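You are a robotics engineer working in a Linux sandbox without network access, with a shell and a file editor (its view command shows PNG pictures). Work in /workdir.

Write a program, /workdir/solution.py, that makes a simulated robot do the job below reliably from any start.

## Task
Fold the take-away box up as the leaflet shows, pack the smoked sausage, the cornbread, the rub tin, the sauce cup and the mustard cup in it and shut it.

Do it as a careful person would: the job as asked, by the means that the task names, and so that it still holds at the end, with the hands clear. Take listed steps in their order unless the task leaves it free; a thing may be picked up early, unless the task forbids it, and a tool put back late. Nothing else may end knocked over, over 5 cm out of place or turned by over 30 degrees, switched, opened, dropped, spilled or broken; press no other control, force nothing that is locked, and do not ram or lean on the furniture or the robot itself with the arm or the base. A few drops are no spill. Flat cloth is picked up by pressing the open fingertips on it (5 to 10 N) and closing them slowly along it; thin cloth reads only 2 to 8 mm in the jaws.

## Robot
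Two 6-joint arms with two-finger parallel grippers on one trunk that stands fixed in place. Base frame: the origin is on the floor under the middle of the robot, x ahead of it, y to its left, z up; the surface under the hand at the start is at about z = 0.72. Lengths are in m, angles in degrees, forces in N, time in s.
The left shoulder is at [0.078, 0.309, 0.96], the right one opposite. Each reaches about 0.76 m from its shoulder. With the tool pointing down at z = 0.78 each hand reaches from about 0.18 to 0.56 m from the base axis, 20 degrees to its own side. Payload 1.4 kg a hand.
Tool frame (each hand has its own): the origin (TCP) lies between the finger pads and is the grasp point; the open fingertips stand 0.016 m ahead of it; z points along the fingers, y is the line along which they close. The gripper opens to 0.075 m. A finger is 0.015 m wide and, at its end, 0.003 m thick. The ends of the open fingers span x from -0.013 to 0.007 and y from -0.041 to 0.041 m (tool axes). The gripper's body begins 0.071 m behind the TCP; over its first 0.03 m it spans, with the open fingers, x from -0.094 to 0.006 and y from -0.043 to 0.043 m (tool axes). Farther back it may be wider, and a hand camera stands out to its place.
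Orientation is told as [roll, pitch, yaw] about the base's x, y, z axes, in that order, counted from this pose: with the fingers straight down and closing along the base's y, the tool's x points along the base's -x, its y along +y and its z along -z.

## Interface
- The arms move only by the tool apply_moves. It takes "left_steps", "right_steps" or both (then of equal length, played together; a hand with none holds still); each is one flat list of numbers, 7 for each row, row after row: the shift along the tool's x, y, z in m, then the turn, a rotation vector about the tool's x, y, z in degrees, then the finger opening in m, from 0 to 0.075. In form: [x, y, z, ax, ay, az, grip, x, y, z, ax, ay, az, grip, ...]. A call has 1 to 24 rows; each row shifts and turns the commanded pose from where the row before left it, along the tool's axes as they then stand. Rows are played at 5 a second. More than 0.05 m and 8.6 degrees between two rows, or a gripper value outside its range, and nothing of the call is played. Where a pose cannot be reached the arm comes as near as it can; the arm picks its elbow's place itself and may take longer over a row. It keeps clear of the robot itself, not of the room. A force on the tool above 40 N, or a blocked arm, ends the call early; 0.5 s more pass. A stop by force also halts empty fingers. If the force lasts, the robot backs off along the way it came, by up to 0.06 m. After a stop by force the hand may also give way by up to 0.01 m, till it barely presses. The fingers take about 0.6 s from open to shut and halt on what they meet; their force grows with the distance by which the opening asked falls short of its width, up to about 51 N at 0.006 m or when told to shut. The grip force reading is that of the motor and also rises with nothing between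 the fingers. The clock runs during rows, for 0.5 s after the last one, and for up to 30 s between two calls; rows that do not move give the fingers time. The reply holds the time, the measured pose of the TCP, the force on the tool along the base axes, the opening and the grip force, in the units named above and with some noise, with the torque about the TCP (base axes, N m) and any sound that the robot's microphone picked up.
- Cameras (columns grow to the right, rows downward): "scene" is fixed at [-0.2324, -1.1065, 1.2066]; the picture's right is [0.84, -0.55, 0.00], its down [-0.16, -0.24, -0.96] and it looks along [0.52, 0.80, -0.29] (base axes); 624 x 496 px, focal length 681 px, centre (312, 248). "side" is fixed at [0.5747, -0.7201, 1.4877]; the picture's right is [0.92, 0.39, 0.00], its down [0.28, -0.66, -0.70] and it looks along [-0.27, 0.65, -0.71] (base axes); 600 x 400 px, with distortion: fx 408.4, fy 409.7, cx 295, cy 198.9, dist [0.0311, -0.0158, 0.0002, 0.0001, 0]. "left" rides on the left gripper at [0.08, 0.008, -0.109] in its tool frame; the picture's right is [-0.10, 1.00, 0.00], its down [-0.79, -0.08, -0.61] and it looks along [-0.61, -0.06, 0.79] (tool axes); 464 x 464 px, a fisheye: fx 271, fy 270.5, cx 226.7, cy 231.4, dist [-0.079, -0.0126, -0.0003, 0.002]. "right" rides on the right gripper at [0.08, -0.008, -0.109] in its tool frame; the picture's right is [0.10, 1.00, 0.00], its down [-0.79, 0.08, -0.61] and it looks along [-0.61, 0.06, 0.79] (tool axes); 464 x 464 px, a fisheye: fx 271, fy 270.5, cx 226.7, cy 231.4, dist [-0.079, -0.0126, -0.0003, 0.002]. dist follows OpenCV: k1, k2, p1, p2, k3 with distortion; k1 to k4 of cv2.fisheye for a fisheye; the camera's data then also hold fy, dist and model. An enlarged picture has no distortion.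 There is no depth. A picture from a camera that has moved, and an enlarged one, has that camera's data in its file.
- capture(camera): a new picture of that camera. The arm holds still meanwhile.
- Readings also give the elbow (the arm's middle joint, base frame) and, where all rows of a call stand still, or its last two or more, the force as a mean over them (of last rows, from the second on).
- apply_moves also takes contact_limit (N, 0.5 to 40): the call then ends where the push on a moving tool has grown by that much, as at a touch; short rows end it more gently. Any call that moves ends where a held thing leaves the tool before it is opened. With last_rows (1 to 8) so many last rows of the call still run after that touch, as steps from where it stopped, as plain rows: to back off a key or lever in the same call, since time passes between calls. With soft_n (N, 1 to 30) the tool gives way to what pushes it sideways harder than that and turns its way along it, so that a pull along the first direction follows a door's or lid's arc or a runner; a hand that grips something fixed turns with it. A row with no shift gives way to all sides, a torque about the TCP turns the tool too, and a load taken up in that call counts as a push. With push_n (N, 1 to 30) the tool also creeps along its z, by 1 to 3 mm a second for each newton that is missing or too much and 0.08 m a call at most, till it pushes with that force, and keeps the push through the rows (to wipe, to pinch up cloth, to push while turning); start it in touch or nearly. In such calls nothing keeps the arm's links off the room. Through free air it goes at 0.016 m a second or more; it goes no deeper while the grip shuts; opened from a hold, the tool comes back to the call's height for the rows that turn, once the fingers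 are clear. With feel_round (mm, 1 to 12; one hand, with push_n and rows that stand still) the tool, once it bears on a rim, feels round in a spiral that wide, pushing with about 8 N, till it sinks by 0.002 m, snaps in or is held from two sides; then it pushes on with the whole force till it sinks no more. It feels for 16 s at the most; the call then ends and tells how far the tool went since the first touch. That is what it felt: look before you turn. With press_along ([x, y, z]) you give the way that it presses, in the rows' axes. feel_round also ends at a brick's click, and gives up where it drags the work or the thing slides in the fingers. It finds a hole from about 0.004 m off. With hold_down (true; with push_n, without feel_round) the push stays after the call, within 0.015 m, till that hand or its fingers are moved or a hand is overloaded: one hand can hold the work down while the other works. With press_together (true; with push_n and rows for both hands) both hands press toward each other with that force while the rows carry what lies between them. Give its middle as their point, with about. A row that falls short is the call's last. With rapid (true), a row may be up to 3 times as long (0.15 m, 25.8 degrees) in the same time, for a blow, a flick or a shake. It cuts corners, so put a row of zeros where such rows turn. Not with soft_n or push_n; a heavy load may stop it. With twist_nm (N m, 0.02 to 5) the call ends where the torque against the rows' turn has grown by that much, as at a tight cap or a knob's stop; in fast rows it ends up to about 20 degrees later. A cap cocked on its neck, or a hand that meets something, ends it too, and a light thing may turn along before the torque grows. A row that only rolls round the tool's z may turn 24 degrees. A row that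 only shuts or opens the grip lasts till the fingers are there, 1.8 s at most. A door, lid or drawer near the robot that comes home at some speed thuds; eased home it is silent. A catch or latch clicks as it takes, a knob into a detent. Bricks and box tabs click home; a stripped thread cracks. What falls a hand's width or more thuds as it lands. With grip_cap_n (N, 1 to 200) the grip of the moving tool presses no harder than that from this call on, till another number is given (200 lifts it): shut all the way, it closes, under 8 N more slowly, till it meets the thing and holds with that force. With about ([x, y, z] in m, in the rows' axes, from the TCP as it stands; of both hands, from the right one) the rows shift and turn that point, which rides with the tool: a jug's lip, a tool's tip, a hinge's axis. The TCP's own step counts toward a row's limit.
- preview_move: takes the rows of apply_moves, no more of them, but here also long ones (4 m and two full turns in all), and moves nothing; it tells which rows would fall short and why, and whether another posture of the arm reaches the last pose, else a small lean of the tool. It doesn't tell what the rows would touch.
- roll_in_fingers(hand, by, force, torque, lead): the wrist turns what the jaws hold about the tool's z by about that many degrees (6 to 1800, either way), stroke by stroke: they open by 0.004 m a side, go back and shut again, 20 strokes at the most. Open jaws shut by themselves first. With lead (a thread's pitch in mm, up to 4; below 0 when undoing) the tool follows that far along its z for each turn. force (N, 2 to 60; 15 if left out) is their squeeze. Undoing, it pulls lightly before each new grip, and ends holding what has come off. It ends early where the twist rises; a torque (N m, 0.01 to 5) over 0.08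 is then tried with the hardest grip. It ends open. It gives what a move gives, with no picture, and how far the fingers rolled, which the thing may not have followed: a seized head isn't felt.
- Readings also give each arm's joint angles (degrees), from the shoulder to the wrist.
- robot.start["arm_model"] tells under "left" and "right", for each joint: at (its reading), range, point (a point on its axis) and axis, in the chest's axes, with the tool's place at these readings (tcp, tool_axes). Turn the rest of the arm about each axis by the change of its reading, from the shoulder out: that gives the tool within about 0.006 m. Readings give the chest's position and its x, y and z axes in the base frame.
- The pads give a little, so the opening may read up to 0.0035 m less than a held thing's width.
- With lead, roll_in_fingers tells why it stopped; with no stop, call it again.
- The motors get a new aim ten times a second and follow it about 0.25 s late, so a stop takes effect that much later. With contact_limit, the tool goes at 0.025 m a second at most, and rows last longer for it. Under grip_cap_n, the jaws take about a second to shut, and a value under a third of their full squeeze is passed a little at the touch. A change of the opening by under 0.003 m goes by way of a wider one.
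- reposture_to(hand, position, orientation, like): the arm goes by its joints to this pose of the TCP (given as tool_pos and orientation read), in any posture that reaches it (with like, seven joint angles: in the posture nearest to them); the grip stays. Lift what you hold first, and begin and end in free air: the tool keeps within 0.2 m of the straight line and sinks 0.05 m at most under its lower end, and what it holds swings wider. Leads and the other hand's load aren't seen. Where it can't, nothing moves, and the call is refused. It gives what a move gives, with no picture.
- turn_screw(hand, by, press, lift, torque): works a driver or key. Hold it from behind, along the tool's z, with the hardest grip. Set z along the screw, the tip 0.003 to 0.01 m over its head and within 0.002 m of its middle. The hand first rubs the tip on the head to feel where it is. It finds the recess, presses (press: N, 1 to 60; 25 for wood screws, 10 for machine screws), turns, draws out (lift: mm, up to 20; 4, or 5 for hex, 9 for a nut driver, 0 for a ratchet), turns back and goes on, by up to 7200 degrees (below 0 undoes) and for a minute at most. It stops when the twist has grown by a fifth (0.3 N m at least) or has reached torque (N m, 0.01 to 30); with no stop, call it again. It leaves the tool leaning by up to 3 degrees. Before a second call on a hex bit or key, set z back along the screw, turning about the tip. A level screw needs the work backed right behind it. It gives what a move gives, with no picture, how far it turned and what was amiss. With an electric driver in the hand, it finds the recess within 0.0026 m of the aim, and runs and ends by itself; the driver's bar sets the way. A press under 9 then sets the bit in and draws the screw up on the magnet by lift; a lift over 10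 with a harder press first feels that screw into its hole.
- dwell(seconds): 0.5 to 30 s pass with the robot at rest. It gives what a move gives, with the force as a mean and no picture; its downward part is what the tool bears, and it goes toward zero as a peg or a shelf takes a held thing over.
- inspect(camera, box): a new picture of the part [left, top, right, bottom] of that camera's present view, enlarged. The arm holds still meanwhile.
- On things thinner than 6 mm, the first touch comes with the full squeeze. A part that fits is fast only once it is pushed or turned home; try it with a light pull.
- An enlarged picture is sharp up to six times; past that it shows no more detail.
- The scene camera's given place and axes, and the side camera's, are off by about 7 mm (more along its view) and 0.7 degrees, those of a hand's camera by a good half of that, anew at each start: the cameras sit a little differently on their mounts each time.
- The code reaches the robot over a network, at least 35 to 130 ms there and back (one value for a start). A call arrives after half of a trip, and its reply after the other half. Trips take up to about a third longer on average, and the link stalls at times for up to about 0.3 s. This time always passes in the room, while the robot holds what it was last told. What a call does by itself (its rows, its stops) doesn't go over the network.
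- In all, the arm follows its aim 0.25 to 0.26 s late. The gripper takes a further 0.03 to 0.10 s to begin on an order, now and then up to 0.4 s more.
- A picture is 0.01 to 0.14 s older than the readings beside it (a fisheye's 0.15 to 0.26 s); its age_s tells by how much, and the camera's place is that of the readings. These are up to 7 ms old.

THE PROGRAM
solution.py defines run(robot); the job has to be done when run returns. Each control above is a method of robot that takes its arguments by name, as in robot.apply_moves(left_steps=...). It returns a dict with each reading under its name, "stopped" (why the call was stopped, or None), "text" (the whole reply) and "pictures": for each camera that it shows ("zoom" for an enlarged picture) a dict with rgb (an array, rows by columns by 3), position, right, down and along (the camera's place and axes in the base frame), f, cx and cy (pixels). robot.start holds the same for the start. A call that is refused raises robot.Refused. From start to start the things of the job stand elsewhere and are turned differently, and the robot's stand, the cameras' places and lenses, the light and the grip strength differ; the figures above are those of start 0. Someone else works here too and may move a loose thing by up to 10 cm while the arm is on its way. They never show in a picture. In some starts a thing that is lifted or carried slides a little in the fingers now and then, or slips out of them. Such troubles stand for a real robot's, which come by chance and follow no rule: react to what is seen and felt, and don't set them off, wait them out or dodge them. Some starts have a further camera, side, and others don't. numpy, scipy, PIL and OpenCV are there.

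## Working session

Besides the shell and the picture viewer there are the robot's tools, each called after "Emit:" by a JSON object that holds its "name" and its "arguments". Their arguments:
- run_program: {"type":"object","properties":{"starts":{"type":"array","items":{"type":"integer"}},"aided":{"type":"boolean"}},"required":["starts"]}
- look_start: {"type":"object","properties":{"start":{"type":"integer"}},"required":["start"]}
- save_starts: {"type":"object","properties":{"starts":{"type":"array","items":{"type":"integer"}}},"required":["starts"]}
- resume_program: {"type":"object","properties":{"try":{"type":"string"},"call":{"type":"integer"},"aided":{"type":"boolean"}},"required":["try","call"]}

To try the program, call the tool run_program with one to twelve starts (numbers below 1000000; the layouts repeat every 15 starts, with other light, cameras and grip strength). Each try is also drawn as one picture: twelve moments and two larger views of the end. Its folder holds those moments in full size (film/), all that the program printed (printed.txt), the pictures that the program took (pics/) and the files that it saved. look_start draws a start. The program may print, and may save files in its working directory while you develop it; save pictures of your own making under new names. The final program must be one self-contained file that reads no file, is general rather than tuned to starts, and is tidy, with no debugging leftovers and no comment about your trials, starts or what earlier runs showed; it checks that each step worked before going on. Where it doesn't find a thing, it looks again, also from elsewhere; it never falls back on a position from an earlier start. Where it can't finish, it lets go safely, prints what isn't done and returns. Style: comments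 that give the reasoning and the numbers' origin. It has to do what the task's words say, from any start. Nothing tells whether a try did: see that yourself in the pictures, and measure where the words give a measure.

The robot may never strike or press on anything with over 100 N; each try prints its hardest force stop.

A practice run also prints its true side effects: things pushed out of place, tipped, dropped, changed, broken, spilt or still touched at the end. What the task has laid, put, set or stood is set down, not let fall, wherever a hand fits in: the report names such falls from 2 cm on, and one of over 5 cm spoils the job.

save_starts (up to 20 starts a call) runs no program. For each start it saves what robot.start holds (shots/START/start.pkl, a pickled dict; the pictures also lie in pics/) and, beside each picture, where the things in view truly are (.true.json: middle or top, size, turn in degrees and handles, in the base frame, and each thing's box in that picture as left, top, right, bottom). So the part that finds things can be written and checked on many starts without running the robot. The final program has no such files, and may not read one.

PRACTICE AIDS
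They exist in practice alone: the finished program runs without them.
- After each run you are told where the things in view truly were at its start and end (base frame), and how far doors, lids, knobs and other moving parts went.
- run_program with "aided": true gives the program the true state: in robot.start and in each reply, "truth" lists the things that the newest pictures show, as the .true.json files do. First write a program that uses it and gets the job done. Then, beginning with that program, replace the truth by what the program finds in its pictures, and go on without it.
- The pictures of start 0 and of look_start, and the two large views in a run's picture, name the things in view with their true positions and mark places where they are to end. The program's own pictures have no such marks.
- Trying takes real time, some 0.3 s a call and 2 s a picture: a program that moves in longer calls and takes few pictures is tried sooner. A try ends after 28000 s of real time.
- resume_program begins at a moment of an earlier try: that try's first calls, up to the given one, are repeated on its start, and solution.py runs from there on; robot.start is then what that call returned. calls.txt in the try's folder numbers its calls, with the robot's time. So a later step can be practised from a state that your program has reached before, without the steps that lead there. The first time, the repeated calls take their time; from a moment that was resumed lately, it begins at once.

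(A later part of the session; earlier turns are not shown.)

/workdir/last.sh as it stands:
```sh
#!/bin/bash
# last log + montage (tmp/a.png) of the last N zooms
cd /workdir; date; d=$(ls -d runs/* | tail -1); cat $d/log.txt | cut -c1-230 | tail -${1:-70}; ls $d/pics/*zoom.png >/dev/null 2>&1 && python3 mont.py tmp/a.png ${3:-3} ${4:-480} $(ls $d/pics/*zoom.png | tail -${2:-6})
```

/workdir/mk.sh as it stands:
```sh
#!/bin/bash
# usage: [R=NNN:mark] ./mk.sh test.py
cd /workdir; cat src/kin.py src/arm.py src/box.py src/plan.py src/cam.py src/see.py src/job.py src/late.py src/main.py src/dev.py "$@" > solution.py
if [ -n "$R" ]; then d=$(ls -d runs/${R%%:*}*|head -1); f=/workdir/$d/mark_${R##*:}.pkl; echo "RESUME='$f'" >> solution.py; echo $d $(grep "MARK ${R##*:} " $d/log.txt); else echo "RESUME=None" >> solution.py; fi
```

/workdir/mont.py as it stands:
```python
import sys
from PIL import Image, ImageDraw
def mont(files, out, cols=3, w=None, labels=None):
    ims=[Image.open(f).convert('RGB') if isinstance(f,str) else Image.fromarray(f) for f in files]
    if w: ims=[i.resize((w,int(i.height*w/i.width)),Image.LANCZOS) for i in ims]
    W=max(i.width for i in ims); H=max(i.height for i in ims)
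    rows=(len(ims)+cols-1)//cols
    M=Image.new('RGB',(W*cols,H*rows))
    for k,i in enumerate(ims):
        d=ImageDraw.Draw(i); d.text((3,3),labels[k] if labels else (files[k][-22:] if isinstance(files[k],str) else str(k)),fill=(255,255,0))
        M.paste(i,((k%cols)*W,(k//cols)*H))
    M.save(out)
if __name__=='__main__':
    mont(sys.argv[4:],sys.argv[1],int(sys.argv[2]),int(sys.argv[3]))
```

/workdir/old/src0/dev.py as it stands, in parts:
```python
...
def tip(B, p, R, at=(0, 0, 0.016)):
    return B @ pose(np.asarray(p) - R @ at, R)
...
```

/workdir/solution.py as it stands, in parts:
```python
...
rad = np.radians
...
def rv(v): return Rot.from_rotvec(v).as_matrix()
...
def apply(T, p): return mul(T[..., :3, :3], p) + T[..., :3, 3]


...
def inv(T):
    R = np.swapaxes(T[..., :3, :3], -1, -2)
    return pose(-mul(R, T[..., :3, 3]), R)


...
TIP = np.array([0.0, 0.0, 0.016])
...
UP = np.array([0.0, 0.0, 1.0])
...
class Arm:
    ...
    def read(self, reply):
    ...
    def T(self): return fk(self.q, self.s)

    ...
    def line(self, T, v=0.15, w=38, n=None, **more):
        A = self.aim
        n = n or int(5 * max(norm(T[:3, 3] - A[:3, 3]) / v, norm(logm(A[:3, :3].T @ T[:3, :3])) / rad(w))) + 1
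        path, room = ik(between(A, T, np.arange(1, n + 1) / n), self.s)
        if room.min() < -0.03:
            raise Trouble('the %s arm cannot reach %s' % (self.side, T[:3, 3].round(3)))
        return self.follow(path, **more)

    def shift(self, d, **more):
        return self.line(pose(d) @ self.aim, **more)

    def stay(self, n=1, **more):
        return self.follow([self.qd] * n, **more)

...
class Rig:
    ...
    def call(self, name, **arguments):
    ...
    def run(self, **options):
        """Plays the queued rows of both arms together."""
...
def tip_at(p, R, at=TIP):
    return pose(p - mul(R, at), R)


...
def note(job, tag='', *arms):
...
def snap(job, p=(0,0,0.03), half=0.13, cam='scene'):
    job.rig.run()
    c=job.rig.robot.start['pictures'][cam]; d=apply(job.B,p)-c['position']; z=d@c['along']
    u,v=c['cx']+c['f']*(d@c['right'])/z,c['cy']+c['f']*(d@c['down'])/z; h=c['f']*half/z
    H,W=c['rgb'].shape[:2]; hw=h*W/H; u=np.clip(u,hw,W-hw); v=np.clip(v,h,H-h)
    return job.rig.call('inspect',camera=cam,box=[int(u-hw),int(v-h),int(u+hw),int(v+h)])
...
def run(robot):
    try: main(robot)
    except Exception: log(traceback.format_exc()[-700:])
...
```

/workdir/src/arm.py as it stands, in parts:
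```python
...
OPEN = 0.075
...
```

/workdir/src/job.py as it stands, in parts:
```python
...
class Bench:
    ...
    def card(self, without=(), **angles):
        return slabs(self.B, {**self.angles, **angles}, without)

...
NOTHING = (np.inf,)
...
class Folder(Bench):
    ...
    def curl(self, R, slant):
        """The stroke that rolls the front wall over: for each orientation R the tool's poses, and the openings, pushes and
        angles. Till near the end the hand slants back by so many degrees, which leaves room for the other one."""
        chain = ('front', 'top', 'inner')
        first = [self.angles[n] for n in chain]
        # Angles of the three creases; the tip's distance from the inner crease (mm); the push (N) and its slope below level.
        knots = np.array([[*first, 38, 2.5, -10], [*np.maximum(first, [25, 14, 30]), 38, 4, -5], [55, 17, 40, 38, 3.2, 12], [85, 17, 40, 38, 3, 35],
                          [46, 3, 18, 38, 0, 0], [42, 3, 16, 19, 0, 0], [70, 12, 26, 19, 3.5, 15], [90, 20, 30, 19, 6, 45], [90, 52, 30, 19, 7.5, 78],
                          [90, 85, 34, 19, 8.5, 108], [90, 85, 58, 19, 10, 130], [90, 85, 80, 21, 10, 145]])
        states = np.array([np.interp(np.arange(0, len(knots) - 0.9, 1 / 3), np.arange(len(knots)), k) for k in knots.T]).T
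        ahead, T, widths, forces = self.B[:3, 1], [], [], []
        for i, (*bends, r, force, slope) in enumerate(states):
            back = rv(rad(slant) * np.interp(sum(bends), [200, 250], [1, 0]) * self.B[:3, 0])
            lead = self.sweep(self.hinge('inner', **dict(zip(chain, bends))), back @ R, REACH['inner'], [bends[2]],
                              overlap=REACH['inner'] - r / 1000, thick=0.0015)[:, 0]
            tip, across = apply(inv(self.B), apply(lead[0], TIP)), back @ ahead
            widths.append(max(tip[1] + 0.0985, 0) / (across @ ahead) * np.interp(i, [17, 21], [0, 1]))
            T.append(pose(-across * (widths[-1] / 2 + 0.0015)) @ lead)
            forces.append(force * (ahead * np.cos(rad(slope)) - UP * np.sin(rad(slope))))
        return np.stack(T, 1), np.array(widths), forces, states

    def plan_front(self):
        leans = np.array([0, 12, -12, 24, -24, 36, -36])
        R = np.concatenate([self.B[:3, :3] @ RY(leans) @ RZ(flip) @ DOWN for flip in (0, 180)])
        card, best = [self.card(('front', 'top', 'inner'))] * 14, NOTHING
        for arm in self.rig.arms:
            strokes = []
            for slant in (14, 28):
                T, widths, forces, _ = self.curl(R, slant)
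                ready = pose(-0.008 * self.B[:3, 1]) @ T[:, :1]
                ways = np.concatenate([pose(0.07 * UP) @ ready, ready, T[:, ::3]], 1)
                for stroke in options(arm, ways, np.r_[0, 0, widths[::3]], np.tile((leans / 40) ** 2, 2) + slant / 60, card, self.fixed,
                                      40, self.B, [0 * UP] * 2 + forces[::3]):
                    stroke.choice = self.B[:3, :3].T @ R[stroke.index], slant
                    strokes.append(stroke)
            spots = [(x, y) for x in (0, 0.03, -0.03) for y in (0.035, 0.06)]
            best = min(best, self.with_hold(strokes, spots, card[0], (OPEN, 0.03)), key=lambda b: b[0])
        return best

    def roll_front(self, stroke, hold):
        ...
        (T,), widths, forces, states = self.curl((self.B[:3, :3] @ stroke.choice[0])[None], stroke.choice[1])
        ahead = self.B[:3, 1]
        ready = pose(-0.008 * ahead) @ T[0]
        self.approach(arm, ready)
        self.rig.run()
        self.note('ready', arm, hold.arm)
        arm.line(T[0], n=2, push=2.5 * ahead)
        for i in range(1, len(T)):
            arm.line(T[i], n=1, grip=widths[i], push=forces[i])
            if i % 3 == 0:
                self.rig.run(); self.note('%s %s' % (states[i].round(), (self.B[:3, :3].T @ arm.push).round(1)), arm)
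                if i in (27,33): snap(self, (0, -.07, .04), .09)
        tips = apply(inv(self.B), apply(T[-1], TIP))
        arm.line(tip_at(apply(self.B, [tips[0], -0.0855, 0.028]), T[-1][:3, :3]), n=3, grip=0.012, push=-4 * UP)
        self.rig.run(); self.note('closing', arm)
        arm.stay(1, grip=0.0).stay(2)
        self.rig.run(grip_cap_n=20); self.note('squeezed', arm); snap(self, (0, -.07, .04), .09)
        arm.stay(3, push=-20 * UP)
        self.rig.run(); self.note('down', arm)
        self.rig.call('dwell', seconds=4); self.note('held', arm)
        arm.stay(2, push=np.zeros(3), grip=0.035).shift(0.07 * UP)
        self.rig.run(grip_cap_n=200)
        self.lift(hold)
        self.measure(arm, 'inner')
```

View /workdir/tmp/a.png

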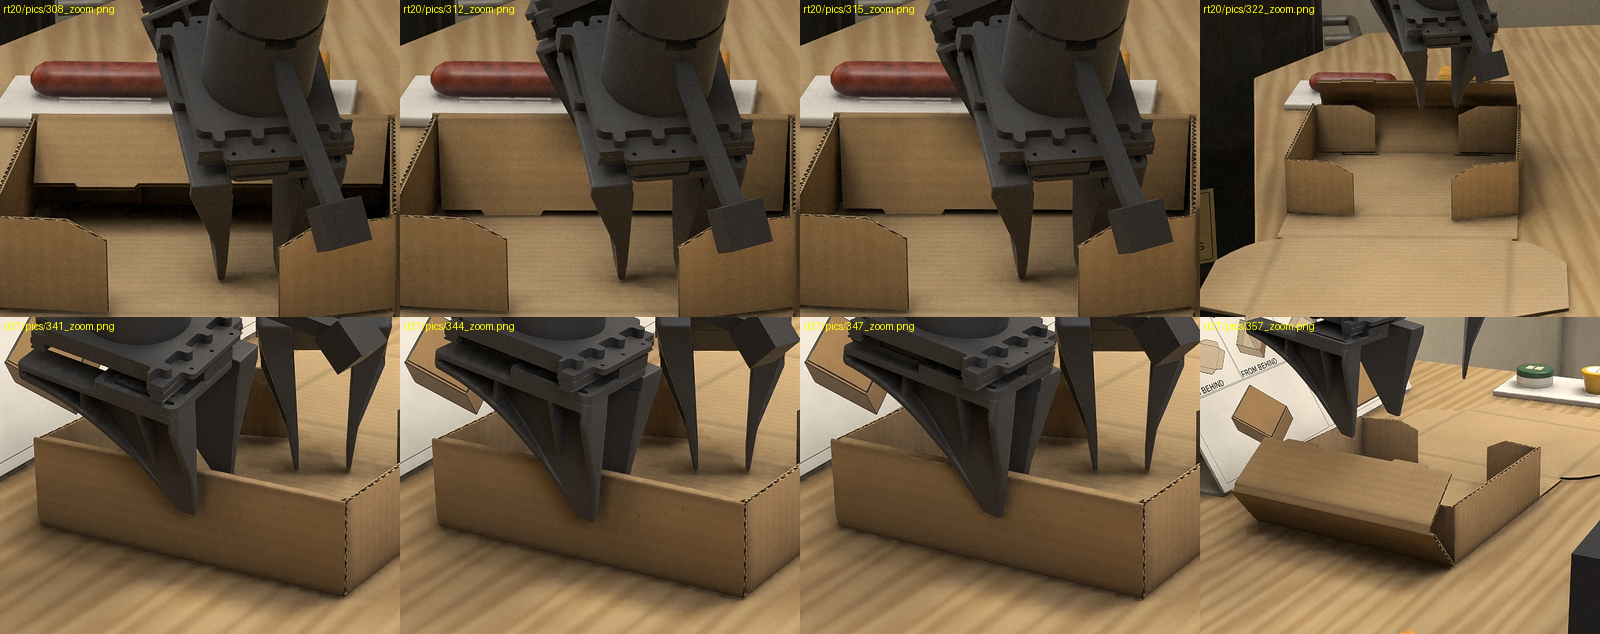

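```bash
cd /workdir; python3 - <<'E'
s=open('src/job.py').read()
a=s.index("        knots = np.array([[*first"); b=s.index("        states = np.array([np.interp")
s=s[:a]+'''        knots = np.array([[*first, 38, 2.5, -10], [*np.maximum(first, [20, 25, 22]), 38, 4, -5], [50, 35, 25, 38, 3.2, 12], [85, 35, 25, 39, 3.2, 35],
                          [90, 55, 30, 41, 4.5, 75], [90, 75, 38, 42, 5.5, 110], [90, 80, 58, 43, 5.5, 140], [90, 80, 80, 44, 5.5, 165]])
'''+s[b:]
s=s.replace("np.interp(i, [17, 21], [0, 1])","np.interp(sum(bends), [130, 175], [0, 1])")
s=s.replace("card, best = [self.card(('front', 'top', 'inner'))] * 14, NOTHING","card, best = [self.card(('front', 'top', 'inner'))] * 10, NOTHING")
a=s.index("            arm.line(T[i], n=1, grip=widths[i], push=forces[i])"); b=s.index("        arm.stay(2, push=np.zeros(3), grip=0.035)")
s=s[:a]+'''            arm.line(T[i], n=1, grip=widths[i], push=forces[i])
            if i % 3 == 0:
                self.rig.run(); self.note('%s %s' % (states[i].round(), (self.B[:3, :3].T @ arm.push).round(1)), arm)
        tips = apply(inv(self.B), apply(T[-1], TIP))
        at = lambda roll, z=0.011: tip_at(apply(self.B, [tips[0], -0.0855, z]), rv(rad(roll) * self.B[:3, 0]) @ T[-1][:3, :3])
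        arm.line(at(0), n=4, grip=0.004, push=0 * UP)
        self.rig.run(grip_cap_n=20); self.note('closing', arm); snap(self, (0, -.07, .04), .09)
        for cap, roll, push in ((20, 4, 0), (20, 0, 0), (20, 0, 10), (8, 0, 14), (40, 5, 0), (40, -4, 0), (40, 5, 0), (15, 0, 20)):
            arm.line(at(roll), n=3, push=-push * UP).stay(2)
            self.rig.run(grip_cap_n=cap); click = self.rig.robot.heard[:]; self.note('cap %d roll %d push %d' % (cap, roll, push), arm)
            if click: break
        snap(self, (0, -.07, .04), .09)
        self.rig.call('dwell', seconds=2); self.note('held', arm)
'''+s[b:]
s=s.replace("        arm.stay(2, push=np.zeros(3), grip=0.035).shift(0.07 * UP)","        arm.stay(3, push=np.zeros(3)).stay(1, grip=0.035).shift(0.07 * UP)")
open('src/job.py','w').write(s)
E
R=052_start20:s3 ./mk.sh t17.py; python3 -m py_compile solution.py; for s in 21 22 23; do echo == $s; grep "PLAN\|PLACE\|TROUBLE\|shut\|rolled\|Trouble\|slid [lr]\|aim 160" runs/052_start$s/log.txt | cut -c1-150 | sed 's/ e [-0-9,]* F/ F/' | awk '{printf "%s; ", $0} END {print ""}' | cut -c1-3800; done
```

```text
runs/052_start20 MARK s3 255
== 21
PLAN side+ 2.6 ['l']; 18 t36 shut P20-26 lean-24 l 160,-8,3/104,-8,4 F -1,2,18 w56 g7 |  ; 19 t39 rolled l 150,-6,31/104,-6,4 F -1,-2,30 w53 g6 | side+=34 ; 28 t55 shut P20-26 lean-24 l 158,-7,3/107,-7,5 F -1,2,15 w50 g9 | side+=12 ; 29 t58 rolled l 148,-6,28/105,-6,3 F -1,0,28 w49 g8 | side+=44 ; PLAN side+ 3.0 ['r', 'l']; PLACE 0.6 [0.384 0.058] 129.0; 40 t109 slid l 56,-67,4/19,-2,3 F -1,-1,12 w75 g0 |  | dB 0,-17 -4; PLAN side+ 5.6 ['r', 'l']; PLACE 0.7 [0.384 0.057] 128.0; 49 t155 slid l 100,50,4/76,121,6 F -1,3,13 w75 g0 |  | dB 55,-23 -4; PLAN side- 8.8 ['l']; TROUBLE a move fell short: stopped in row 4 (left hand): the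 force on the tool passed its limit at 40 N (the readings are from after the stop); the co; PLAN side- 8.9 ['l']; PLACE 1.0 [0.339 0.128] -158.0; 71 t217 slid l -33,50,3/-108,56,2 F 1,-1,16 w75 g0 |  | dB -11,-18 7; PLAN side- 11.1 ['l']; PLACE 0.7 [0.364 0.079] 133.0; 80 t261 slid l 47,101,4/23,172,4 F -0,3,14 w75 g0 |  | dB 42,22 -5; PLAN side- 2.7 ['l']; 89 t281 shut P26-22 lean0 l -88,-31,1/-152,-31,-3 F -3,3,26 w64 g14 |  ; 90 t284 rolled l -90,-33,1/-133,-33,23 F -2,2,18 w48 g0 | side-=10 ; 99 t301 shut P26-22 lean0 l -86,-33,0/-151,-33,-2 F -3,2,27 w65 g14 | side-=11 ; 100 t304 rolled l -89,-34,1/-136,-34,26 F -2,2,16 w53 g1 | side-=40 | dB 6,1 0; PLAN side- 1.5 ['l', 'r']; 116 t332 aim 160 felt 118 r 10 slid 0 l -98,-31,11 F -8,-1,7 w0 g42 | side-=111 ; TROUBLE the side- does not follow the finger; PLAN side- 1.9 ['l', 'r']; 134 t358 aim 160 felt 152 r 45 slid 2 l -65,-43,26 F -8,-2,19 w0 g42 | side-=147 frontE-=-25 backE-=-25 ; 136 t362 aim 160 felt 162 r 44 slid 2 l -62,-42,18 F -4,-2,8 w0 g42 |  ; PLAN side+ 165.7 ['l', 'r']; PLACE 1.2 [0.412 0.099] 146.0; 153 t419 slid l -200,99,31 F -4,3,1 w2 g55 | side-=92 | dB -130,26 -47; PLAN side+ 1.4 ['l', 'r']; 169 t449 aim 160 felt 152 r 50 slid 1 l 60,-9,29 F 11,-4,24 w0 g42 | side+=148 frontE+=-27 backE+=-27 ; PLAN front ear+ 0.1 ['l', 'r']; PLAN back ear- 1.2 ['r', 'l']; PLAN back ear+ 3.6 ['r', 'l']; PLACE 0.3 [0.435 0.114] 176.0; 220 t568 slid l 75,22,32 F 0,0,1 w2 g55 |  | dB -15,-30 30 z2 t1; PLAN front ear- 0.3 ['l', 'r']; PLAN back ear+ 1.7 ['r', 'l']; PLAN back ear+ 0.3 ['r', 'l']; PLAN edge 1.5 ['l']; 281 t676 shut P26-26 lean-12 l 6,-137,-2/7,-202,-4 F -2,-2,30 w65 g15 |  ; 282 t679 rolled l 8,-138,-1/8,-190,27 F -1,1,29 w59 g7 | inner=16 top=22 ; PLAN front 1.3 ['l', 'r']; TROUBLE a move fell short: stopped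 in row 2 (left hand): the force on the tool passed its limit at 40 N (the readings are from after the stop); the co;     steps=[lambda i=i:step(i) for i in range(len(STEPS))]+[lambda n=n:pack(n) for n in GOODS]+[shut];     if not job.reached('front'): mark(job,'nofront'); raise Trouble('front'); <run_path>.Trouble: front; 
== 22
PLAN side+ 2.7 ['l']; 18 t36 shut P18-26 lean-24 l 162,-36,2/107,-34,4 F -1,1,15 w55 g8 |  ; 19 t40 rolled l 150,-35,30/106,-34,4 F -1,-1,28 w52 g7 | side+=33 ; PLAN side+ 2.8 ['r', 'l']; 36 t71 aim 160 felt 167 r 17 slid 11 r 96,41,8 F 6,-0,7 w0 g44 | side+=113 | dB -2,1 1; TROUBLE the side+ does not follow the finger; PLAN side+ 1.1 ['l', 'r']; 54 t102 aim 160 felt 147 r 45 slid 1 l 67,2,28 F 8,-2,18 w0 g44 | side+=145 backE+=-20 frontE+=-20 ; PLAN side- inf ['l']; PLACE 1.5 [ 0.344 -0.105] 159.0; 71 t164 slid r 187,59,32 F -2,-2,-1 w2 g58 | side+=93 | dB 95,97 -22 z2 t1; PLAN side- 1.4 ['r']; 82 t183 shut P26-23 lean0 r -152,31,-2/-87,30,0 F -4,-1,31 w65 g15 |  ; 83 t187 rolled r -134,29,25/-91,28,2 F 1,-2,20 w49 g0 | side-=12 ; PLAN side- 1.4 ['r', 'l']; 99 t213 aim 160 felt 180 r 6 slid 5 r -91,40,1 F -8,1,5 w0 g41 | side-=87 | dB 15,4 -6; TROUBLE the side- does not follow the finger; PLAN side- 0.6 ['r', 'l']; 117 t236 aim 160 felt 91 r 5 slid 0 r -102,34,7 F -10,2,10 w0 g41 | side-=94 | dB 3,1 -1; TROUBLE the side- does not follow the finger; PLAN side- 0.6 ['r', 'l']; 135 t258 aim 160 felt 96 r 5 slid 1 r -103,33,7 F -11,1,10 w0 g41 | side-=99 ; TROUBLE the side- does not follow the finger; PLAN side- 1.0 ['r', 'l']; 153 t281 aim 160 felt 150 r 41 slid 1 r -69,46,25 F -10,4,22 w0 g42 | side-=147 backE-=-26 frontE-=-26 ; PLAN back ear- 1.7 ['r', 'l']; PLAN front ear- 5.8 ['r', 'l']; PLACE 7.8 [0.418 0.007] 173.0; TROUBLE a move fell short: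 right hand out of reach, approached as far as the arm can: row 10 (row 10: the arm would meet the other arm; short by 0.02 ; PLAN front ear- 5.4 ['r', 'l']; PLACE 1.1 [0.397 0.006] 166.0; 201 t425 slid r -166,-187,32 F -1,1,2 w2 g57 |  | dB -66,-143 26 z2 t0; PLAN front ear+ 0.9 ['l', 'r']; PLAN back ear+ 2.5 ['r', 'l']; PLAN back ear+ 0.4 ['r', 'l']; PLAN front ear- inf []; PLACE inf; TROUBLE no way is found to fold the front ear-;     steps=[lambda i=i:step(i) for i in range(len(STEPS))]+[lambda n=n:pack(n) for n in GOODS]+[shut];     raise Trouble('no way is found to fold the ' + part); <run_path>.Trouble: no way is found to fold the front ear-; 
== 23
PLAN side+ 28.2 ['l']; PLACE 0.8 [ 0.45  -0.042] 130.0; 16 t55 slid l 91,-2,3/58,66,3 F -1,3,14 w75 g0 |  | dB 0,2 0; PLAN side+ 28.7 ['l']; PLACE 1.1 [ 0.453 -0.053] 131.0; 25 t101 slid l 86,6,3/50,72,3 F -2,2,15 w75 g0 |  | dB 3,5 -2; PLAN side+ 24.4 ['l']; 36 t124 shut P15-23 lean-36 l 162,-34,2/105,-33,3 F -0,-3,22 w57 g10 |  ; 37 t126 rolled l 147,-28,28/107,-27,4 F -1,-1,24 w47 g0 | side+=3 ; 46 t143 shut P15-23 lean-36 l 159,-33,2/102,-32,3 F -0,-4,21 w58 g10 |  ; 47 t147 rolled l 146,-30,28/106,-30,4 F -1,0,24 w46 g0 | side+=10 ; 56 t163 shut P15-23 lean-36 l 156,-31,3/95,-30,4 F 2,-3,22 w61 g11 |  ; 57 t167 rolled l 147,-28,30/105,-28,5 F 0,-1,26 w49 g0 |  ; PLAN side+ 1.0 ['r', 'l']; 73 t198 aim 160 felt 146 r 1 slid 2 r 98,11,2 F 12,2,16 w0 g44 | side+=89 | dB -6,2 1; TROUBLE the side+ does not follow the finger; PLAN side+ 0.8 ['r', 'l']; 91 t224 aim 160 felt 180 r 38 slid 1 r 64,7,4 F 5,2,8 w0 g44 | side+=53 ; TROUBLE a move fell short: right hand out of reach, approached as far as the arm can: row 8 (row 8: the arm would meet the other arm; short by 0.021 m; PLAN side+ 0.7 ['r', 'l']; 113 t258 aim 160 felt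 180 r 42 slid 3 r 63,6,4 F 4,2,7 w0 g44 | side+=53 ; TROUBLE a move fell short: right hand out of reach, approached as far as the arm can: row 8 (row 8: the arm would meet the other arm; short by 0.02 m ; PLAN side+ 0.7 ['r', 'l']; 136 t292 aim 160 felt 180 r 37 slid 2 r 66,8,3 F 5,3,6 w0 g44 | side+=54 ; TROUBLE a move fell short: right hand out of reach, approached as far as the arm can: row 8 (row 8: the arm would meet the other arm; short by 0.021 m; PLAN side+ 0.7 ['r', 'l']; 159 t328 aim 160 felt 180 r 39 slid 2 r 64,7,3 F 4,2,7 w0 g44 | side+=54 ; TROUBLE a move fell short: right hand out of reach, approached as far as the arm can: row 7 (row 7: the arm would meet the other arm; short by 0.005 m; PLAN side+ 0.7 ['r', 'l']; 182 t362 aim 160 felt 180 r 39 slid 1 r 63,8,4 F 6,2,8 w0 g44 | side+=54 ; TROUBLE a move fell short: right hand out of reach, approached as far as the arm can: row 8 (row 8: the arm would meet the other arm; short by 0.021 m; PLAN side+ 0.7 ['r', 'l']; 205 t397 aim 160 felt 180 r 37 slid 1 r 65,7,2 F 4,3,7 w0 g44 | side+=54 ; TROUBLE a move fell short: right hand out of reach, approached as far as the arm can: row 7 (row 7: the arm would meet the other arm; short by 0.009 m; PLAN side+ 0.7 ['r', 'l']; 228 t432 aim 160 felt 180 r 37 slid 2 r 65,8,3 F 6,3,6 w0 g44 |  ; TROUBLE a move fell short: right hand out of reach, approached as far as the arm can: row 7 (row 7: the arm would meet the other arm; short by 0.006 m;     steps=[lambda i=i:step(i) for i in range(len(STEPS))]+[lambda n=n:pack(n) for n in GOODS]+[shut];     raise Trouble('not folded far enough: ' + ', '.join(part for part in step if not self.reached(part))); <run_path>.Trouble: not folded far enough: side+, side-; 
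```

Emit:
{"name": "resume_program", "arguments": {"try": "runs/052_start20", "call": 255, "aided": true}}

```text
start 20: the program ran to its end; ended at 624 s after 37 calls; force stops 0; side effects: none; picture: runs/053_start20/film.png
truly, at the start (base frame, m): take-away box middle [0.45, -0.016, 0.721], turned -175.0 degrees; smoked sausage middle [0.361, 0.318, 0.739], turned 168.0 degrees; take-away box inside top [0.45, -0.018, 0.723], turned -175.0 degrees; cornbread middle [0.479, 0.293, 0.741], turned 78.0 degrees; rub tin middle [0.501, -0.447, 0.739], turned -97.0 degrees; sauce cup middle [0.332, -0.426, 0.742], turned -97.0 degrees; mustard cup middle [0.416, -0.437, 0.742], turned -97.0 degrees; take-away box right lid wing middle [0.352, -0.255, 0.721], turned to 0.0 degrees (shut 90.0, open 0.0); take-away box right back ear middle [0.332, -0.142, 0.721], turned to 0.0 degrees (shut 90.0, open 0.0); take-away box right front ear middle [0.313, 0.087, 0.721], turned to -0.0 degrees (shut 90.0, open 0.0); take-away box lid middle [0.469, -0.242, 0.721], turned to 0.0 degrees (shut 90.0, open 0.0); take-away box back wall middle [0.46, -0.132, 0.721], turned to -0.0 degrees (shut 90.0, open 0.0); take-away box right side middle [0.322, -0.027, 0.721], turned to 0.0 degrees (shut 90.0, open 0.0); take-away box lid flap middle [0.478, -0.347, 0.721], turned to 0.0 degrees (shut 90.0, open 0.0); take-away box front wall middle [0.44, 0.099, 0.721], turned to -0.0 degrees (shut 90.0, open 0.0); take-away box wall top middle [0.438, 0.129, 0.721], turned to -0.0 degrees (shut 90.0, open 0.0)
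truly, at the end (base frame, m): take-away box middle [0.389, -0.017, 0.722], turned 170.0 degrees; smoked sausage middle [0.361, 0.318, 0.739], turned 168.0 degrees; take-away box inside top [0.389, -0.019, 0.723], turned 170.0 degrees; cornbread middle [0.479, 0.293, 0.741], turned 78.0 degrees; rub tin middle [0.501, -0.447, 0.739], turned -97.0 degrees; sauce cup middle [0.332, -0.426, 0.742], turned -97.0 degrees; mustard cup middle [0.416, -0.437, 0.742], turned -97.0 degrees; take-away box inner wall middle [0.413, 0.122, 0.788], turned to 6.2 degrees (shut 90.0, open 0.0); take-away box wall top middle [0.411, 0.11, 0.761], turned to 16.8 degrees (shut 90.0, open 0.0); take-away box front wall middle [0.407, 0.09, 0.74], turned to 44.0 degrees (shut 90.0, open 0.0); take-away box right front ear middle [0.33, 0.083, 0.751], turned to 83.0 degrees (shut 90.0, open 0.0); take-away box right back ear middle [0.3, -0.093, 0.751], turned to 82.4 degrees (shut 90.0, open 0.0); take-away box right side middle [0.287, 0.0, 0.748], turned to 84.2 degrees (shut 90.0, open 0.0); take-away box left back ear middle [0.451, -0.124, 0.753], turned to 71.3 degrees (shut 90.0, open 0.0); take-away box left front ear middle [0.482, 0.061, 0.753], turned to 76.5 degrees (shut 90.0, open 0.0); take-away box back wall middle [0.37, -0.131, 0.722], turned to -0.0 degrees (shut 90.0, open 0.0)
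truly, parts that move: take-away box right lid wing turns from 90 (shut) to 0 (open) degrees: 0 at the start, 0 to 0.2 on the way, 0.2 at the end; take-away box right back ear turns from 90 (shut) to 0 (open) degrees: 0 at the start, -73.7 to 144.5 on the way, 82.4 at the end; take-away box right front ear turns from 90 (shut) to 0 (open) degrees: -0 at the start, -73.8 to 144.3 on the way, 83 at the end; take-away box lid turns from 90 (shut) to 0 (open) degrees: 0 at the start, -0.2 to 0.6 on the way, 0.5 at the end; take-away box back wall turns from 90 (shut) to 0 (open) degrees: -0 at the start, -0.8 to 0.3 on the way, -0 at the end; take-away box right side turns from 90 (shut) to 0 (open) degrees: 0 at the start, 0 to 159.8 on the way, 84.2 at the end; take-away box lid flap turns from 90 (shut) to 0 (open) degrees: 0 at the start, 0 to 0 on the way, 0 at the end; take-away box front wall turns from 90 (shut) to 0 (open) degrees: -0 at the start, -1 to 85 on the way, 44 at the end
```

```bash
cd /workdir; ./last.sh 40 4 4 400 | grep -v "^    \|^  File"
```

```text
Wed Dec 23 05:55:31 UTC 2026
  look l 16 0.76 [-3. -0.  2.] [ 0.3  0.2 -0.5]
262 t587 measure inner |  
266 t592 ready l 2,-210,3 e 2,-2,-1 F -0,-0,1 w0 g38 r -6,51,5/19,66,6 e 6,-2,3 F 0,2,21 w29 g0 |  
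267 t593 [20. 25. 22. 38.  4. -5.] [0.  4.  0.3] l -3,-169,60 e -3,-4,2 F 0,-5,0 w0 g38 | inner=22 top=27 front=15 
268 t594 [50. 35. 25. 38.  3. 12.] [ 0.   3.1 -0.7] l -3,-115,85 e -3,0,-1 F 0,-3,0 w0 g38 | top=49 front=40 
269 t596 [85. 35. 25. 39.  3. 35.] [ 0.   2.6 -1.8] l -3,-54,86/-3,-66,82 e -3,8,1 F 3,-2,2 w13 g0 | inner=18 top=43 front=85 frontE+=89 frontE-=88 side+=86 
270 t597 [90. 55. 30. 41.  4. 75.] [-0.   1.2 -4.3] l -3,-59,64/-2,-115,52 e -3,-15,0 F 1,-4,7 w58 g1 | inner=9 top=27 front=59 frontE+=85 frontE-=83 
271 t598 [ 90.  75.  38.  42.   6. 110.] [ 0.  -1.9 -5.2] l 15,-67,24/16,-125,16 e 15,-24,-16 F -1,-2,4 w58 g0 | front=43 top=25 inner=10 frontE+=83 frontE-=77 
272 t599 [ 90.  80.  58.  43.   6. 140.] [ 0.  -4.2 -3.5] l 17,-84,14/17,-132,14 e 17,-32,-9 F 2,-2,3 w48 g0 | front=42 top=30 inner=12 
273 t600 [ 90.  80.  80.  44.   6. 165.] [ 0.  -5.3 -1.4] l 16,-98,13/16,-131,16 e 16,-32,-1 F 3,-2,5 w33 g2 | front=43 top=35 inner=14 
274 t602 closing l 15,-100,17/15,-125,19 e 15,-27,7 F 2,-4,13 w25 g12 | top=36 front=49 inner=7 frontE-=79 
276 t604 cap 20 roll 4 push 0 l 14,-98,31 e 14,-12,20 F 4,-2,12 w6 g12 | top=8 front=76 inner=-0 frontE+=88 frontE-=86 
277 t605 cap 20 roll 0 push 0 l 14,-94,31 e 14,-8,20 F 5,-3,14 w6 g10 | front=81 frontE+=88 frontE-=88 
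278 t607 cap 20 roll 0 push 10 l 16,-93,29 e 16,-8,18 F 6,-3,26 w6 g11 |  
279 t608 cap 8 roll 0 push 14 l 17,-94,27 e 17,-8,16 F 4,-2,30 w6 g11 |  
280 t610 cap 40 roll 5 push 0 l 13,-98,31 e 13,-12,20 F 3,-1,13 w6 g10 | front=76 frontE-=86 
281 t611 cap 40 roll -4 push 0 l 14,-92,31 e 14,-7,20 F 4,-2,15 w6 g10 | front=85 frontE-=88 
282 t613 cap 40 roll 5 push 0 l 13,-97,31 e 13,-12,20 F 1,-2,12 w6 g9 | front=76 frontE-=86 
283 t614 cap 15 roll 0 push 20 l 21,-95,22 e 21,-10,11 F 1,-3,33 w6 g14 | top=10 front=79 
285 t617 held l 21,-96,22 e 21,-10,11 F 1,-4,33 w6 g14 |  
STOP stopped in row 3 (left hand): the held thing left the tool; the commanded pose is now the measured one [('left', array([ 0.6, -7.8, -3.5,  5.7,  1.3,  0.4]), np.float64(0.06780034003779671))]
TROUBLE a move fell short: stopped in row 3 (left hand): the held thing left the tool; the commanded pose is now the measured one
  look l 28 0.90 [ -6. -21.  -1.] [-0.2  0.1 -0.5]
291 t624 measure floor | inner=6 top=17 front=44 frontE+=83 backE+=82 side+=84 frontE-=76 | dB -1,26 0
MARK nofront 292
Traceback (most recent call last):
<run_path>.Trouble: front
```

```bash
cd /workdir; python3 - <<'E'
s=open('src/job.py').read()
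a=s.index("        knots = np.array([[*first"); b=s.index("        states = np.array([np.interp")
s=s[:a]+'''        knots = np.array([[*first, 38, 2.5, -10], [*np.maximum(first, [18, 27, 22]), 38, 4, -5], [45, 42, 22, 33, 3.2, 12], [80, 44, 22, 28, 3.5, 35],
                          [90, 60, 24, 26, 6, 75], [90, 85, 28, 26, 7, 108], [90, 90, 48, 32, 7, 125], [90, 90, 68, 42, 7, 135]])
'''+s[b:]
s=s.replace("widths.append(max(tip[1] + 0.0985, 0) / (across @ ahead) * np.interp(sum(bends), [130, 175], [0, 1]))",
 "widths.append(max(tip[1] + 0.1005, 0) / (across @ ahead) if sum(bends) > 170 else np.interp(sum(bends), [70, 170], [0, 0.046]))")
open('src/job.py','w').write(s)
E
R=052_start20:s3 ./mk.sh t17.py
```

```text
runs/052_start20 MARK s3 255
```

Emit:
{"name": "resume_program", "arguments": {"try": "runs/052_start20", "call": 255, "aided": true}}

```text
start 20: the program ran to its end; ended at 620 s after 33 calls; force stops 1, the hardest at 41 N; side effects: none; picture: runs/054_start20/film.png
truly, at the start (base frame, m): take-away box middle [0.45, -0.016, 0.721], turned -175.0 degrees; smoked sausage middle [0.361, 0.318, 0.739], turned 168.0 degrees; take-away box inside top [0.45, -0.018, 0.723], turned -175.0 degrees; cornbread middle [0.479, 0.293, 0.741], turned 78.0 degrees; rub tin middle [0.501, -0.447, 0.739], turned -97.0 degrees; sauce cup middle [0.332, -0.426, 0.742], turned -97.0 degrees; mustard cup middle [0.416, -0.437, 0.742], turned -97.0 degrees; take-away box right lid wing middle [0.352, -0.255, 0.721], turned to 0.0 degrees (shut 90.0, open 0.0); take-away box right back ear middle [0.332, -0.142, 0.721], turned to 0.0 degrees (shut 90.0, open 0.0); take-away box right front ear middle [0.313, 0.087, 0.721], turned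 to -0.0 degrees (shut 90.0, open 0.0); take-away box lid middle [0.469, -0.242, 0.721], turned to 0.0 degrees (shut 90.0, open 0.0); take-away box back wall middle [0.46, -0.132, 0.721], turned to -0.0 degrees (shut 90.0, open 0.0); take-away box right side middle [0.322, -0.027, 0.721], turned to 0.0 degrees (shut 90.0, open 0.0); take-away box lid flap middle [0.478, -0.347, 0.721], turned to 0.0 degrees (shut 90.0, open 0.0); take-away box front wall middle [0.44, 0.099, 0.721], turned to -0.0 degrees (shut 90.0, open 0.0); take-away box wall top middle [0.438, 0.129, 0.721], turned to -0.0 degrees (shut 90.0, open 0.0)
truly, at the end (base frame, m): take-away box middle [0.39, 0.006, 0.721], turned 170.0 degrees; smoked sausage middle [0.361, 0.318, 0.739], turned 168.0 degrees; take-away box inside top [0.39, 0.005, 0.723], turned 170.0 degrees; cornbread middle [0.479, 0.293, 0.741], turned 78.0 degrees; rub tin middle [0.501, -0.447, 0.739], turned -97.0 degrees; sauce cup middle [0.332, -0.426, 0.742], turned -97.0 degrees; mustard cup middle [0.416, -0.437, 0.742], turned -97.0 degrees; take-away box inner wall middle [0.407, 0.104, 0.778], turned to 66.1 degrees (shut 90.0, open 0.0); take-away box wall top middle [0.411, 0.128, 0.765], turned to 44.3 degrees (shut 90.0, open 0.0); take-away box front wall middle [0.408, 0.111, 0.742], turned to 49.2 degrees (shut 90.0, open 0.0); take-away box right front ear middle [0.334, 0.104, 0.748], turned to 87.5 degrees (shut 90.0, open 0.0); take-away box right back ear middle [0.304, -0.07, 0.748], turned to 81.2 degrees (shut 90.0, open 0.0); take-away box left front ear middle [0.476, 0.08, 0.748], turned to 87.7 degrees (shut 90.0, open 0.0); take-away box left back ear middle [0.447, -0.1, 0.748], turned to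 71.3 degrees (shut 90.0, open 0.0); take-away box back wall middle [0.371, -0.108, 0.722], turned to 0.0 degrees (shut 90.0, open 0.0); take-away box right side middle [0.29, 0.023, 0.748], turned to 90.4 degrees (shut 90.0, open 0.0)
truly, parts that move: take-away box right lid wing turns from 90 (shut) to 0 (open) degrees: 0 at the start, 0 to 0 on the way, 0 at the end; take-away box right back ear turns from 90 (shut) to 0 (open) degrees: 0 at the start, 0 to 83 on the way, 81.2 at the end; take-away box right front ear turns from 90 (shut) to 0 (open) degrees: -0 at the start, -0 to 92.3 on the way, 87.5 at the end; take-away box lid turns from 90 (shut) to 0 (open) degrees: 0 at the start, 0 to 0 on the way, 0 at the end; take-away box back wall turns from 90 (shut) to 0 (open) degrees: -0 at the start, -0 to 0.1 on the way, 0 at the end; take-away box right side turns from 90 (shut) to 0 (open) degrees: 0 at the start, 0 to 91.1 on the way, 90.4 at the end; take-away box lid flap turns from 90 (shut) to 0 (open) degrees: 0 at the start, 0 to 0 on the way, 0 at the end; take-away box front wall turns from 90 (shut) to 0 (open) degrees: -0 at the start, -0.2 to 89.7 on the way, 49.2 at the end
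```

```bash
cd /workdir; ./last.sh 140 8 4 400 | grep -v "^    \|^  File\|^  look\|^  cheat" | cut -c1-180
```

```text
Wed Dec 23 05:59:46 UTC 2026
PLAN front 2.0 ['l', 'r']
262 t587 measure inner |  
265 t590 ready l 1,-208,4 e 1,-0,-1 F 0,-0,2 w0 g38 r -4,51,5/21,66,5 e 8,-1,2 F -0,1,22 w29 g0 |  
266 t592 [18. 27. 22. 38.  4. -5.] [0.  4.  0.3] l -2,-170,58 e -2,-5,2 F 1,-4,1 w0 g37 | inner=22 top=26 front=15 
267 t593 [45. 42. 22. 33.  3. 12.] [-0.   3.1 -0.7] l -2,-123,76/-2,-140,72 e -2,-2,-2 F 0,-4,-1 w17 g0 | inner=24 top=57 front=28 
268 t594 [80. 44. 22. 28.  4. 35.] [-0.   2.9 -2. ] l -2,-70,79/-3,-104,70 e -2,4,1 F 3,-3,3 w35 g0 | inner=21 top=63 front=64 frontE+=86 frontE-=84 side+=86 
269 t596 [90. 60. 24. 26.  6. 75.] [ 0.   1.6 -5.8] l -1,-55,67/-1,-97,55 e -1,4,3 F 0,-2,10 w44 g1 | inner=23 top=70 front=73 frontE+=87 frontE-=90 
270 t597 [ 90.  85.  28.  26.   7. 108.] [ 0.  -2.2 -6.7] l -1,-61,60/-1,-106,50 e -1,-3,12 F 3,-2,19 w45 g0 | inner=21 top=80 front=68 frontE-=87 
271 t598 [ 90.  90.  48.  32.   7. 125.] [-0.  -4.  -5.7] l -1,-65,52/-1,-108,47 e -1,-6,19 F 4,-3,19 w44 g7 | inner=26 top=85 frontE+=88 frontE-=88 side+=90 
272 t600 [ 90.  90.  68.  42.   7. 135.] [ 0.  -4.9 -4.9] l -1,-67,49/-0,-106,47 e -1,-4,31 F 5,-1,24 w39 g10 | inner=56 top=61 front=70 
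273 t601 closing l -2,-66,49/-2,-105,48 e -2,0,37 F 4,-2,26 w38 g17 | inner=60 top=59 
275 t603 cap 20 roll 4 push 0 l -3,-74,51/-2,-105,48 e -3,-4,39 F 2,-4,20 w30 g16 | top=61 inner=57 
276 t604 cap 20 roll 0 push 0 l -2,-74,49/-2,-102,49 e -2,-2,38 F 6,-5,22 w28 g16 | top=45 inner=76 front=74 frontE+=92 frontE-=92 
277 t606 cap 20 roll 0 push 10 l 0,-74,44/1,-102,44 e 1,-2,33 F 5,-3,31 w28 g17 | frontE+=90 frontE-=90 
278 t607 cap 8 roll 0 push 14 l 2,-74,42/2,-102,42 e 2,-3,31 F 5,-3,35 w29 g11 | top=46 frontE+=89 
279 t609 cap 40 roll 5 push 0 l -3,-82,52/-3,-99,50 e -3,-5,40 F 3,-4,21 w17 g35 | top=26 inner=98 front=77 
280 t611 cap 40 roll -4 push 0 l -3,-85,51 e -3,1,40 F 4,-2,22 w7 g27 | top=50 inner=115 front=89 side+=91 
281 t612 cap 40 roll 5 push 0 l -3,-85,52 e -3,1,41 F 4,-2,20 w7 g26 | top=43 
STOP stopped in row 5 (left hand): the force on the tool passed its limit at 41 N (the readings are from after the stop); the commanded pose is now the measured one [('left', array
TROUBLE a move fell short: stopped in row 5 (left hand): the force on the tool passed its limit at 41 N (the readings are from after the stop); the commanded pose is now the measur
287 t620 measure floor | inner=66 front=49 frontE+=88 backE+=81 frontE-=88 | dB 2,3 0
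MARK nofront 288
Traceback (most recent call last):
<run_path>.Trouble: front
```

```bash
cd /workdir; python3 - <<'E'
s=open('src/job.py').read()
s=s.replace("widths.append(max(tip[1] + 0.1005, 0) / (across @ ahead) if sum(bends) > 170 else np.interp(sum(bends), [70, 170], [0, 0.046]))",
 "widths.append(min((tip[1] + np.interp(sum(bends), [210, 245], [0.122, 0.105])) / (across @ ahead), OPEN) if sum(bends) > 170 else np.interp(sum(bends), [65, 170], [0, 0.068]))")
s=s.replace("[80, 44, 22, 28, 3.5, 35],\n                          [90, 60, 24, 26, 6, 75], [90, 85, 28, 26, 7, 108]","[80, 44, 22, 28, 4, 25],\n                          [90, 60, 24, 26, 6, 60], [90, 85, 28, 26, 7, 95]")
open('src/job.py','w').write(s)
E
R=052_start20:s3 ./mk.sh t17.py
```

```text
runs/052_start20 MARK s3 255
```

Emit:
{"name": "resume_program", "arguments": {"try": "runs/052_start20", "call": 255, "aided": true}}

```text
start 20: the program ran to its end; ended at 1058 s after 273 calls; force stops 1, the hardest at 40 N; side effects: none; picture: runs/055_start20/film.png
truly, at the start (base frame, m): take-away box middle [0.45, -0.016, 0.721], turned -175.0 degrees; smoked sausage middle [0.361, 0.318, 0.739], turned 168.0 degrees; take-away box inside top [0.45, -0.018, 0.723], turned -175.0 degrees; cornbread middle [0.479, 0.293, 0.741], turned 78.0 degrees; rub tin middle [0.501, -0.447, 0.739], turned -97.0 degrees; sauce cup middle [0.332, -0.426, 0.742], turned -97.0 degrees; mustard cup middle [0.416, -0.437, 0.742], turned -97.0 degrees; take-away box right lid wing middle [0.352, -0.255, 0.721], turned to 0.0 degrees (shut 90.0, open 0.0); take-away box right back ear middle [0.332, -0.142, 0.721], turned to 0.0 degrees (shut 90.0, open 0.0); take-away box right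 front ear middle [0.313, 0.087, 0.721], turned to -0.0 degrees (shut 90.0, open 0.0); take-away box lid middle [0.469, -0.242, 0.721], turned to 0.0 degrees (shut 90.0, open 0.0); take-away box back wall middle [0.46, -0.132, 0.721], turned to -0.0 degrees (shut 90.0, open 0.0); take-away box right side middle [0.322, -0.027, 0.721], turned to 0.0 degrees (shut 90.0, open 0.0); take-away box lid flap middle [0.478, -0.347, 0.721], turned to 0.0 degrees (shut 90.0, open 0.0); take-away box front wall middle [0.44, 0.099, 0.721], turned to -0.0 degrees (shut 90.0, open 0.0); take-away box wall top middle [0.438, 0.129, 0.721], turned to -0.0 degrees (shut 90.0, open 0.0)
truly, at the end (base frame, m): take-away box middle [0.452, 0.054, 0.722], turned -163.0 degrees; smoked sausage middle [0.361, 0.318, 0.739], turned 168.0 degrees; take-away box inside top [0.452, 0.053, 0.723], turned -163.0 degrees; cornbread middle [0.479, 0.293, 0.741], turned 78.0 degrees; rub tin middle [0.501, -0.447, 0.739], turned -97.0 degrees; sauce cup middle [0.332, -0.426, 0.742], turned -97.0 degrees; mustard cup middle [0.416, -0.437, 0.742], turned -97.0 degrees; take-away box wall top middle [0.426, 0.136, 0.775], turned to 81.3 degrees (shut 90.0, open 0.0); take-away box inner wall middle [0.428, 0.133, 0.749], turned to 97.9 degrees (shut 90.0, open 0.0); take-away box front wall middle [0.425, 0.139, 0.748], turned to 89.5 degrees (shut 90.0, open 0.0); take-away box left front ear middle [0.496, 0.158, 0.749], turned to 89.6 degrees (shut 90.0, open 0.0); take-away box lid flap middle [0.53, -0.197, 0.838], turned to 92.9 degrees (shut 90.0, open 0.0); take-away box right front ear middle [0.357, 0.115, 0.748], turned to 89.6 degrees (shut 90.0, open 0.0); take-away box left side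 middle [0.549, 0.084, 0.748], turned to 88.8 degrees (shut 90.0, open 0.0); take-away box right side middle [0.355, 0.024, 0.748], turned to 89.5 degrees (shut 90.0, open 0.0); take-away box left back ear middle [0.551, -0.014, 0.749], turned to 71.8 degrees (shut 90.0, open 0.0)
truly, parts that move: take-away box right lid wing turns from 90 (shut) to 0 (open) degrees: 0 at the start, 0 to 158 on the way, 91.8 at the end; take-away box right back ear turns from 90 (shut) to 0 (open) degrees: 0 at the start, 0 to 84 on the way, 83.4 at the end; take-away box right front ear turns from 90 (shut) to 0 (open) degrees: -0 at the start, -0 to 89.9 on the way, 89.6 at the end; take-away box lid turns from 90 (shut) to 0 (open) degrees: 0 at the start, -0.3 to 90.6 on the way, 90.6 at the end; take-away box back wall turns from 90 (shut) to 0 (open) degrees: -0 at the start, -1.3 to 0.2 on the way, -0.2 at the end; take-away box right side turns from 90 (shut) to 0 (open) degrees: 0 at the start, 0 to 89.7 on the way, 89.5 at the end; take-away box lid flap turns from 90 (shut) to 0 (open) degrees: 0 at the start, 0 to 161.5 on the way, 92.9 at the end; take-away box front wall turns from 90 (shut) to 0 (open) degrees: -0 at the start, -0.2 to 90.4 on the way, 89.5 at the end
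```

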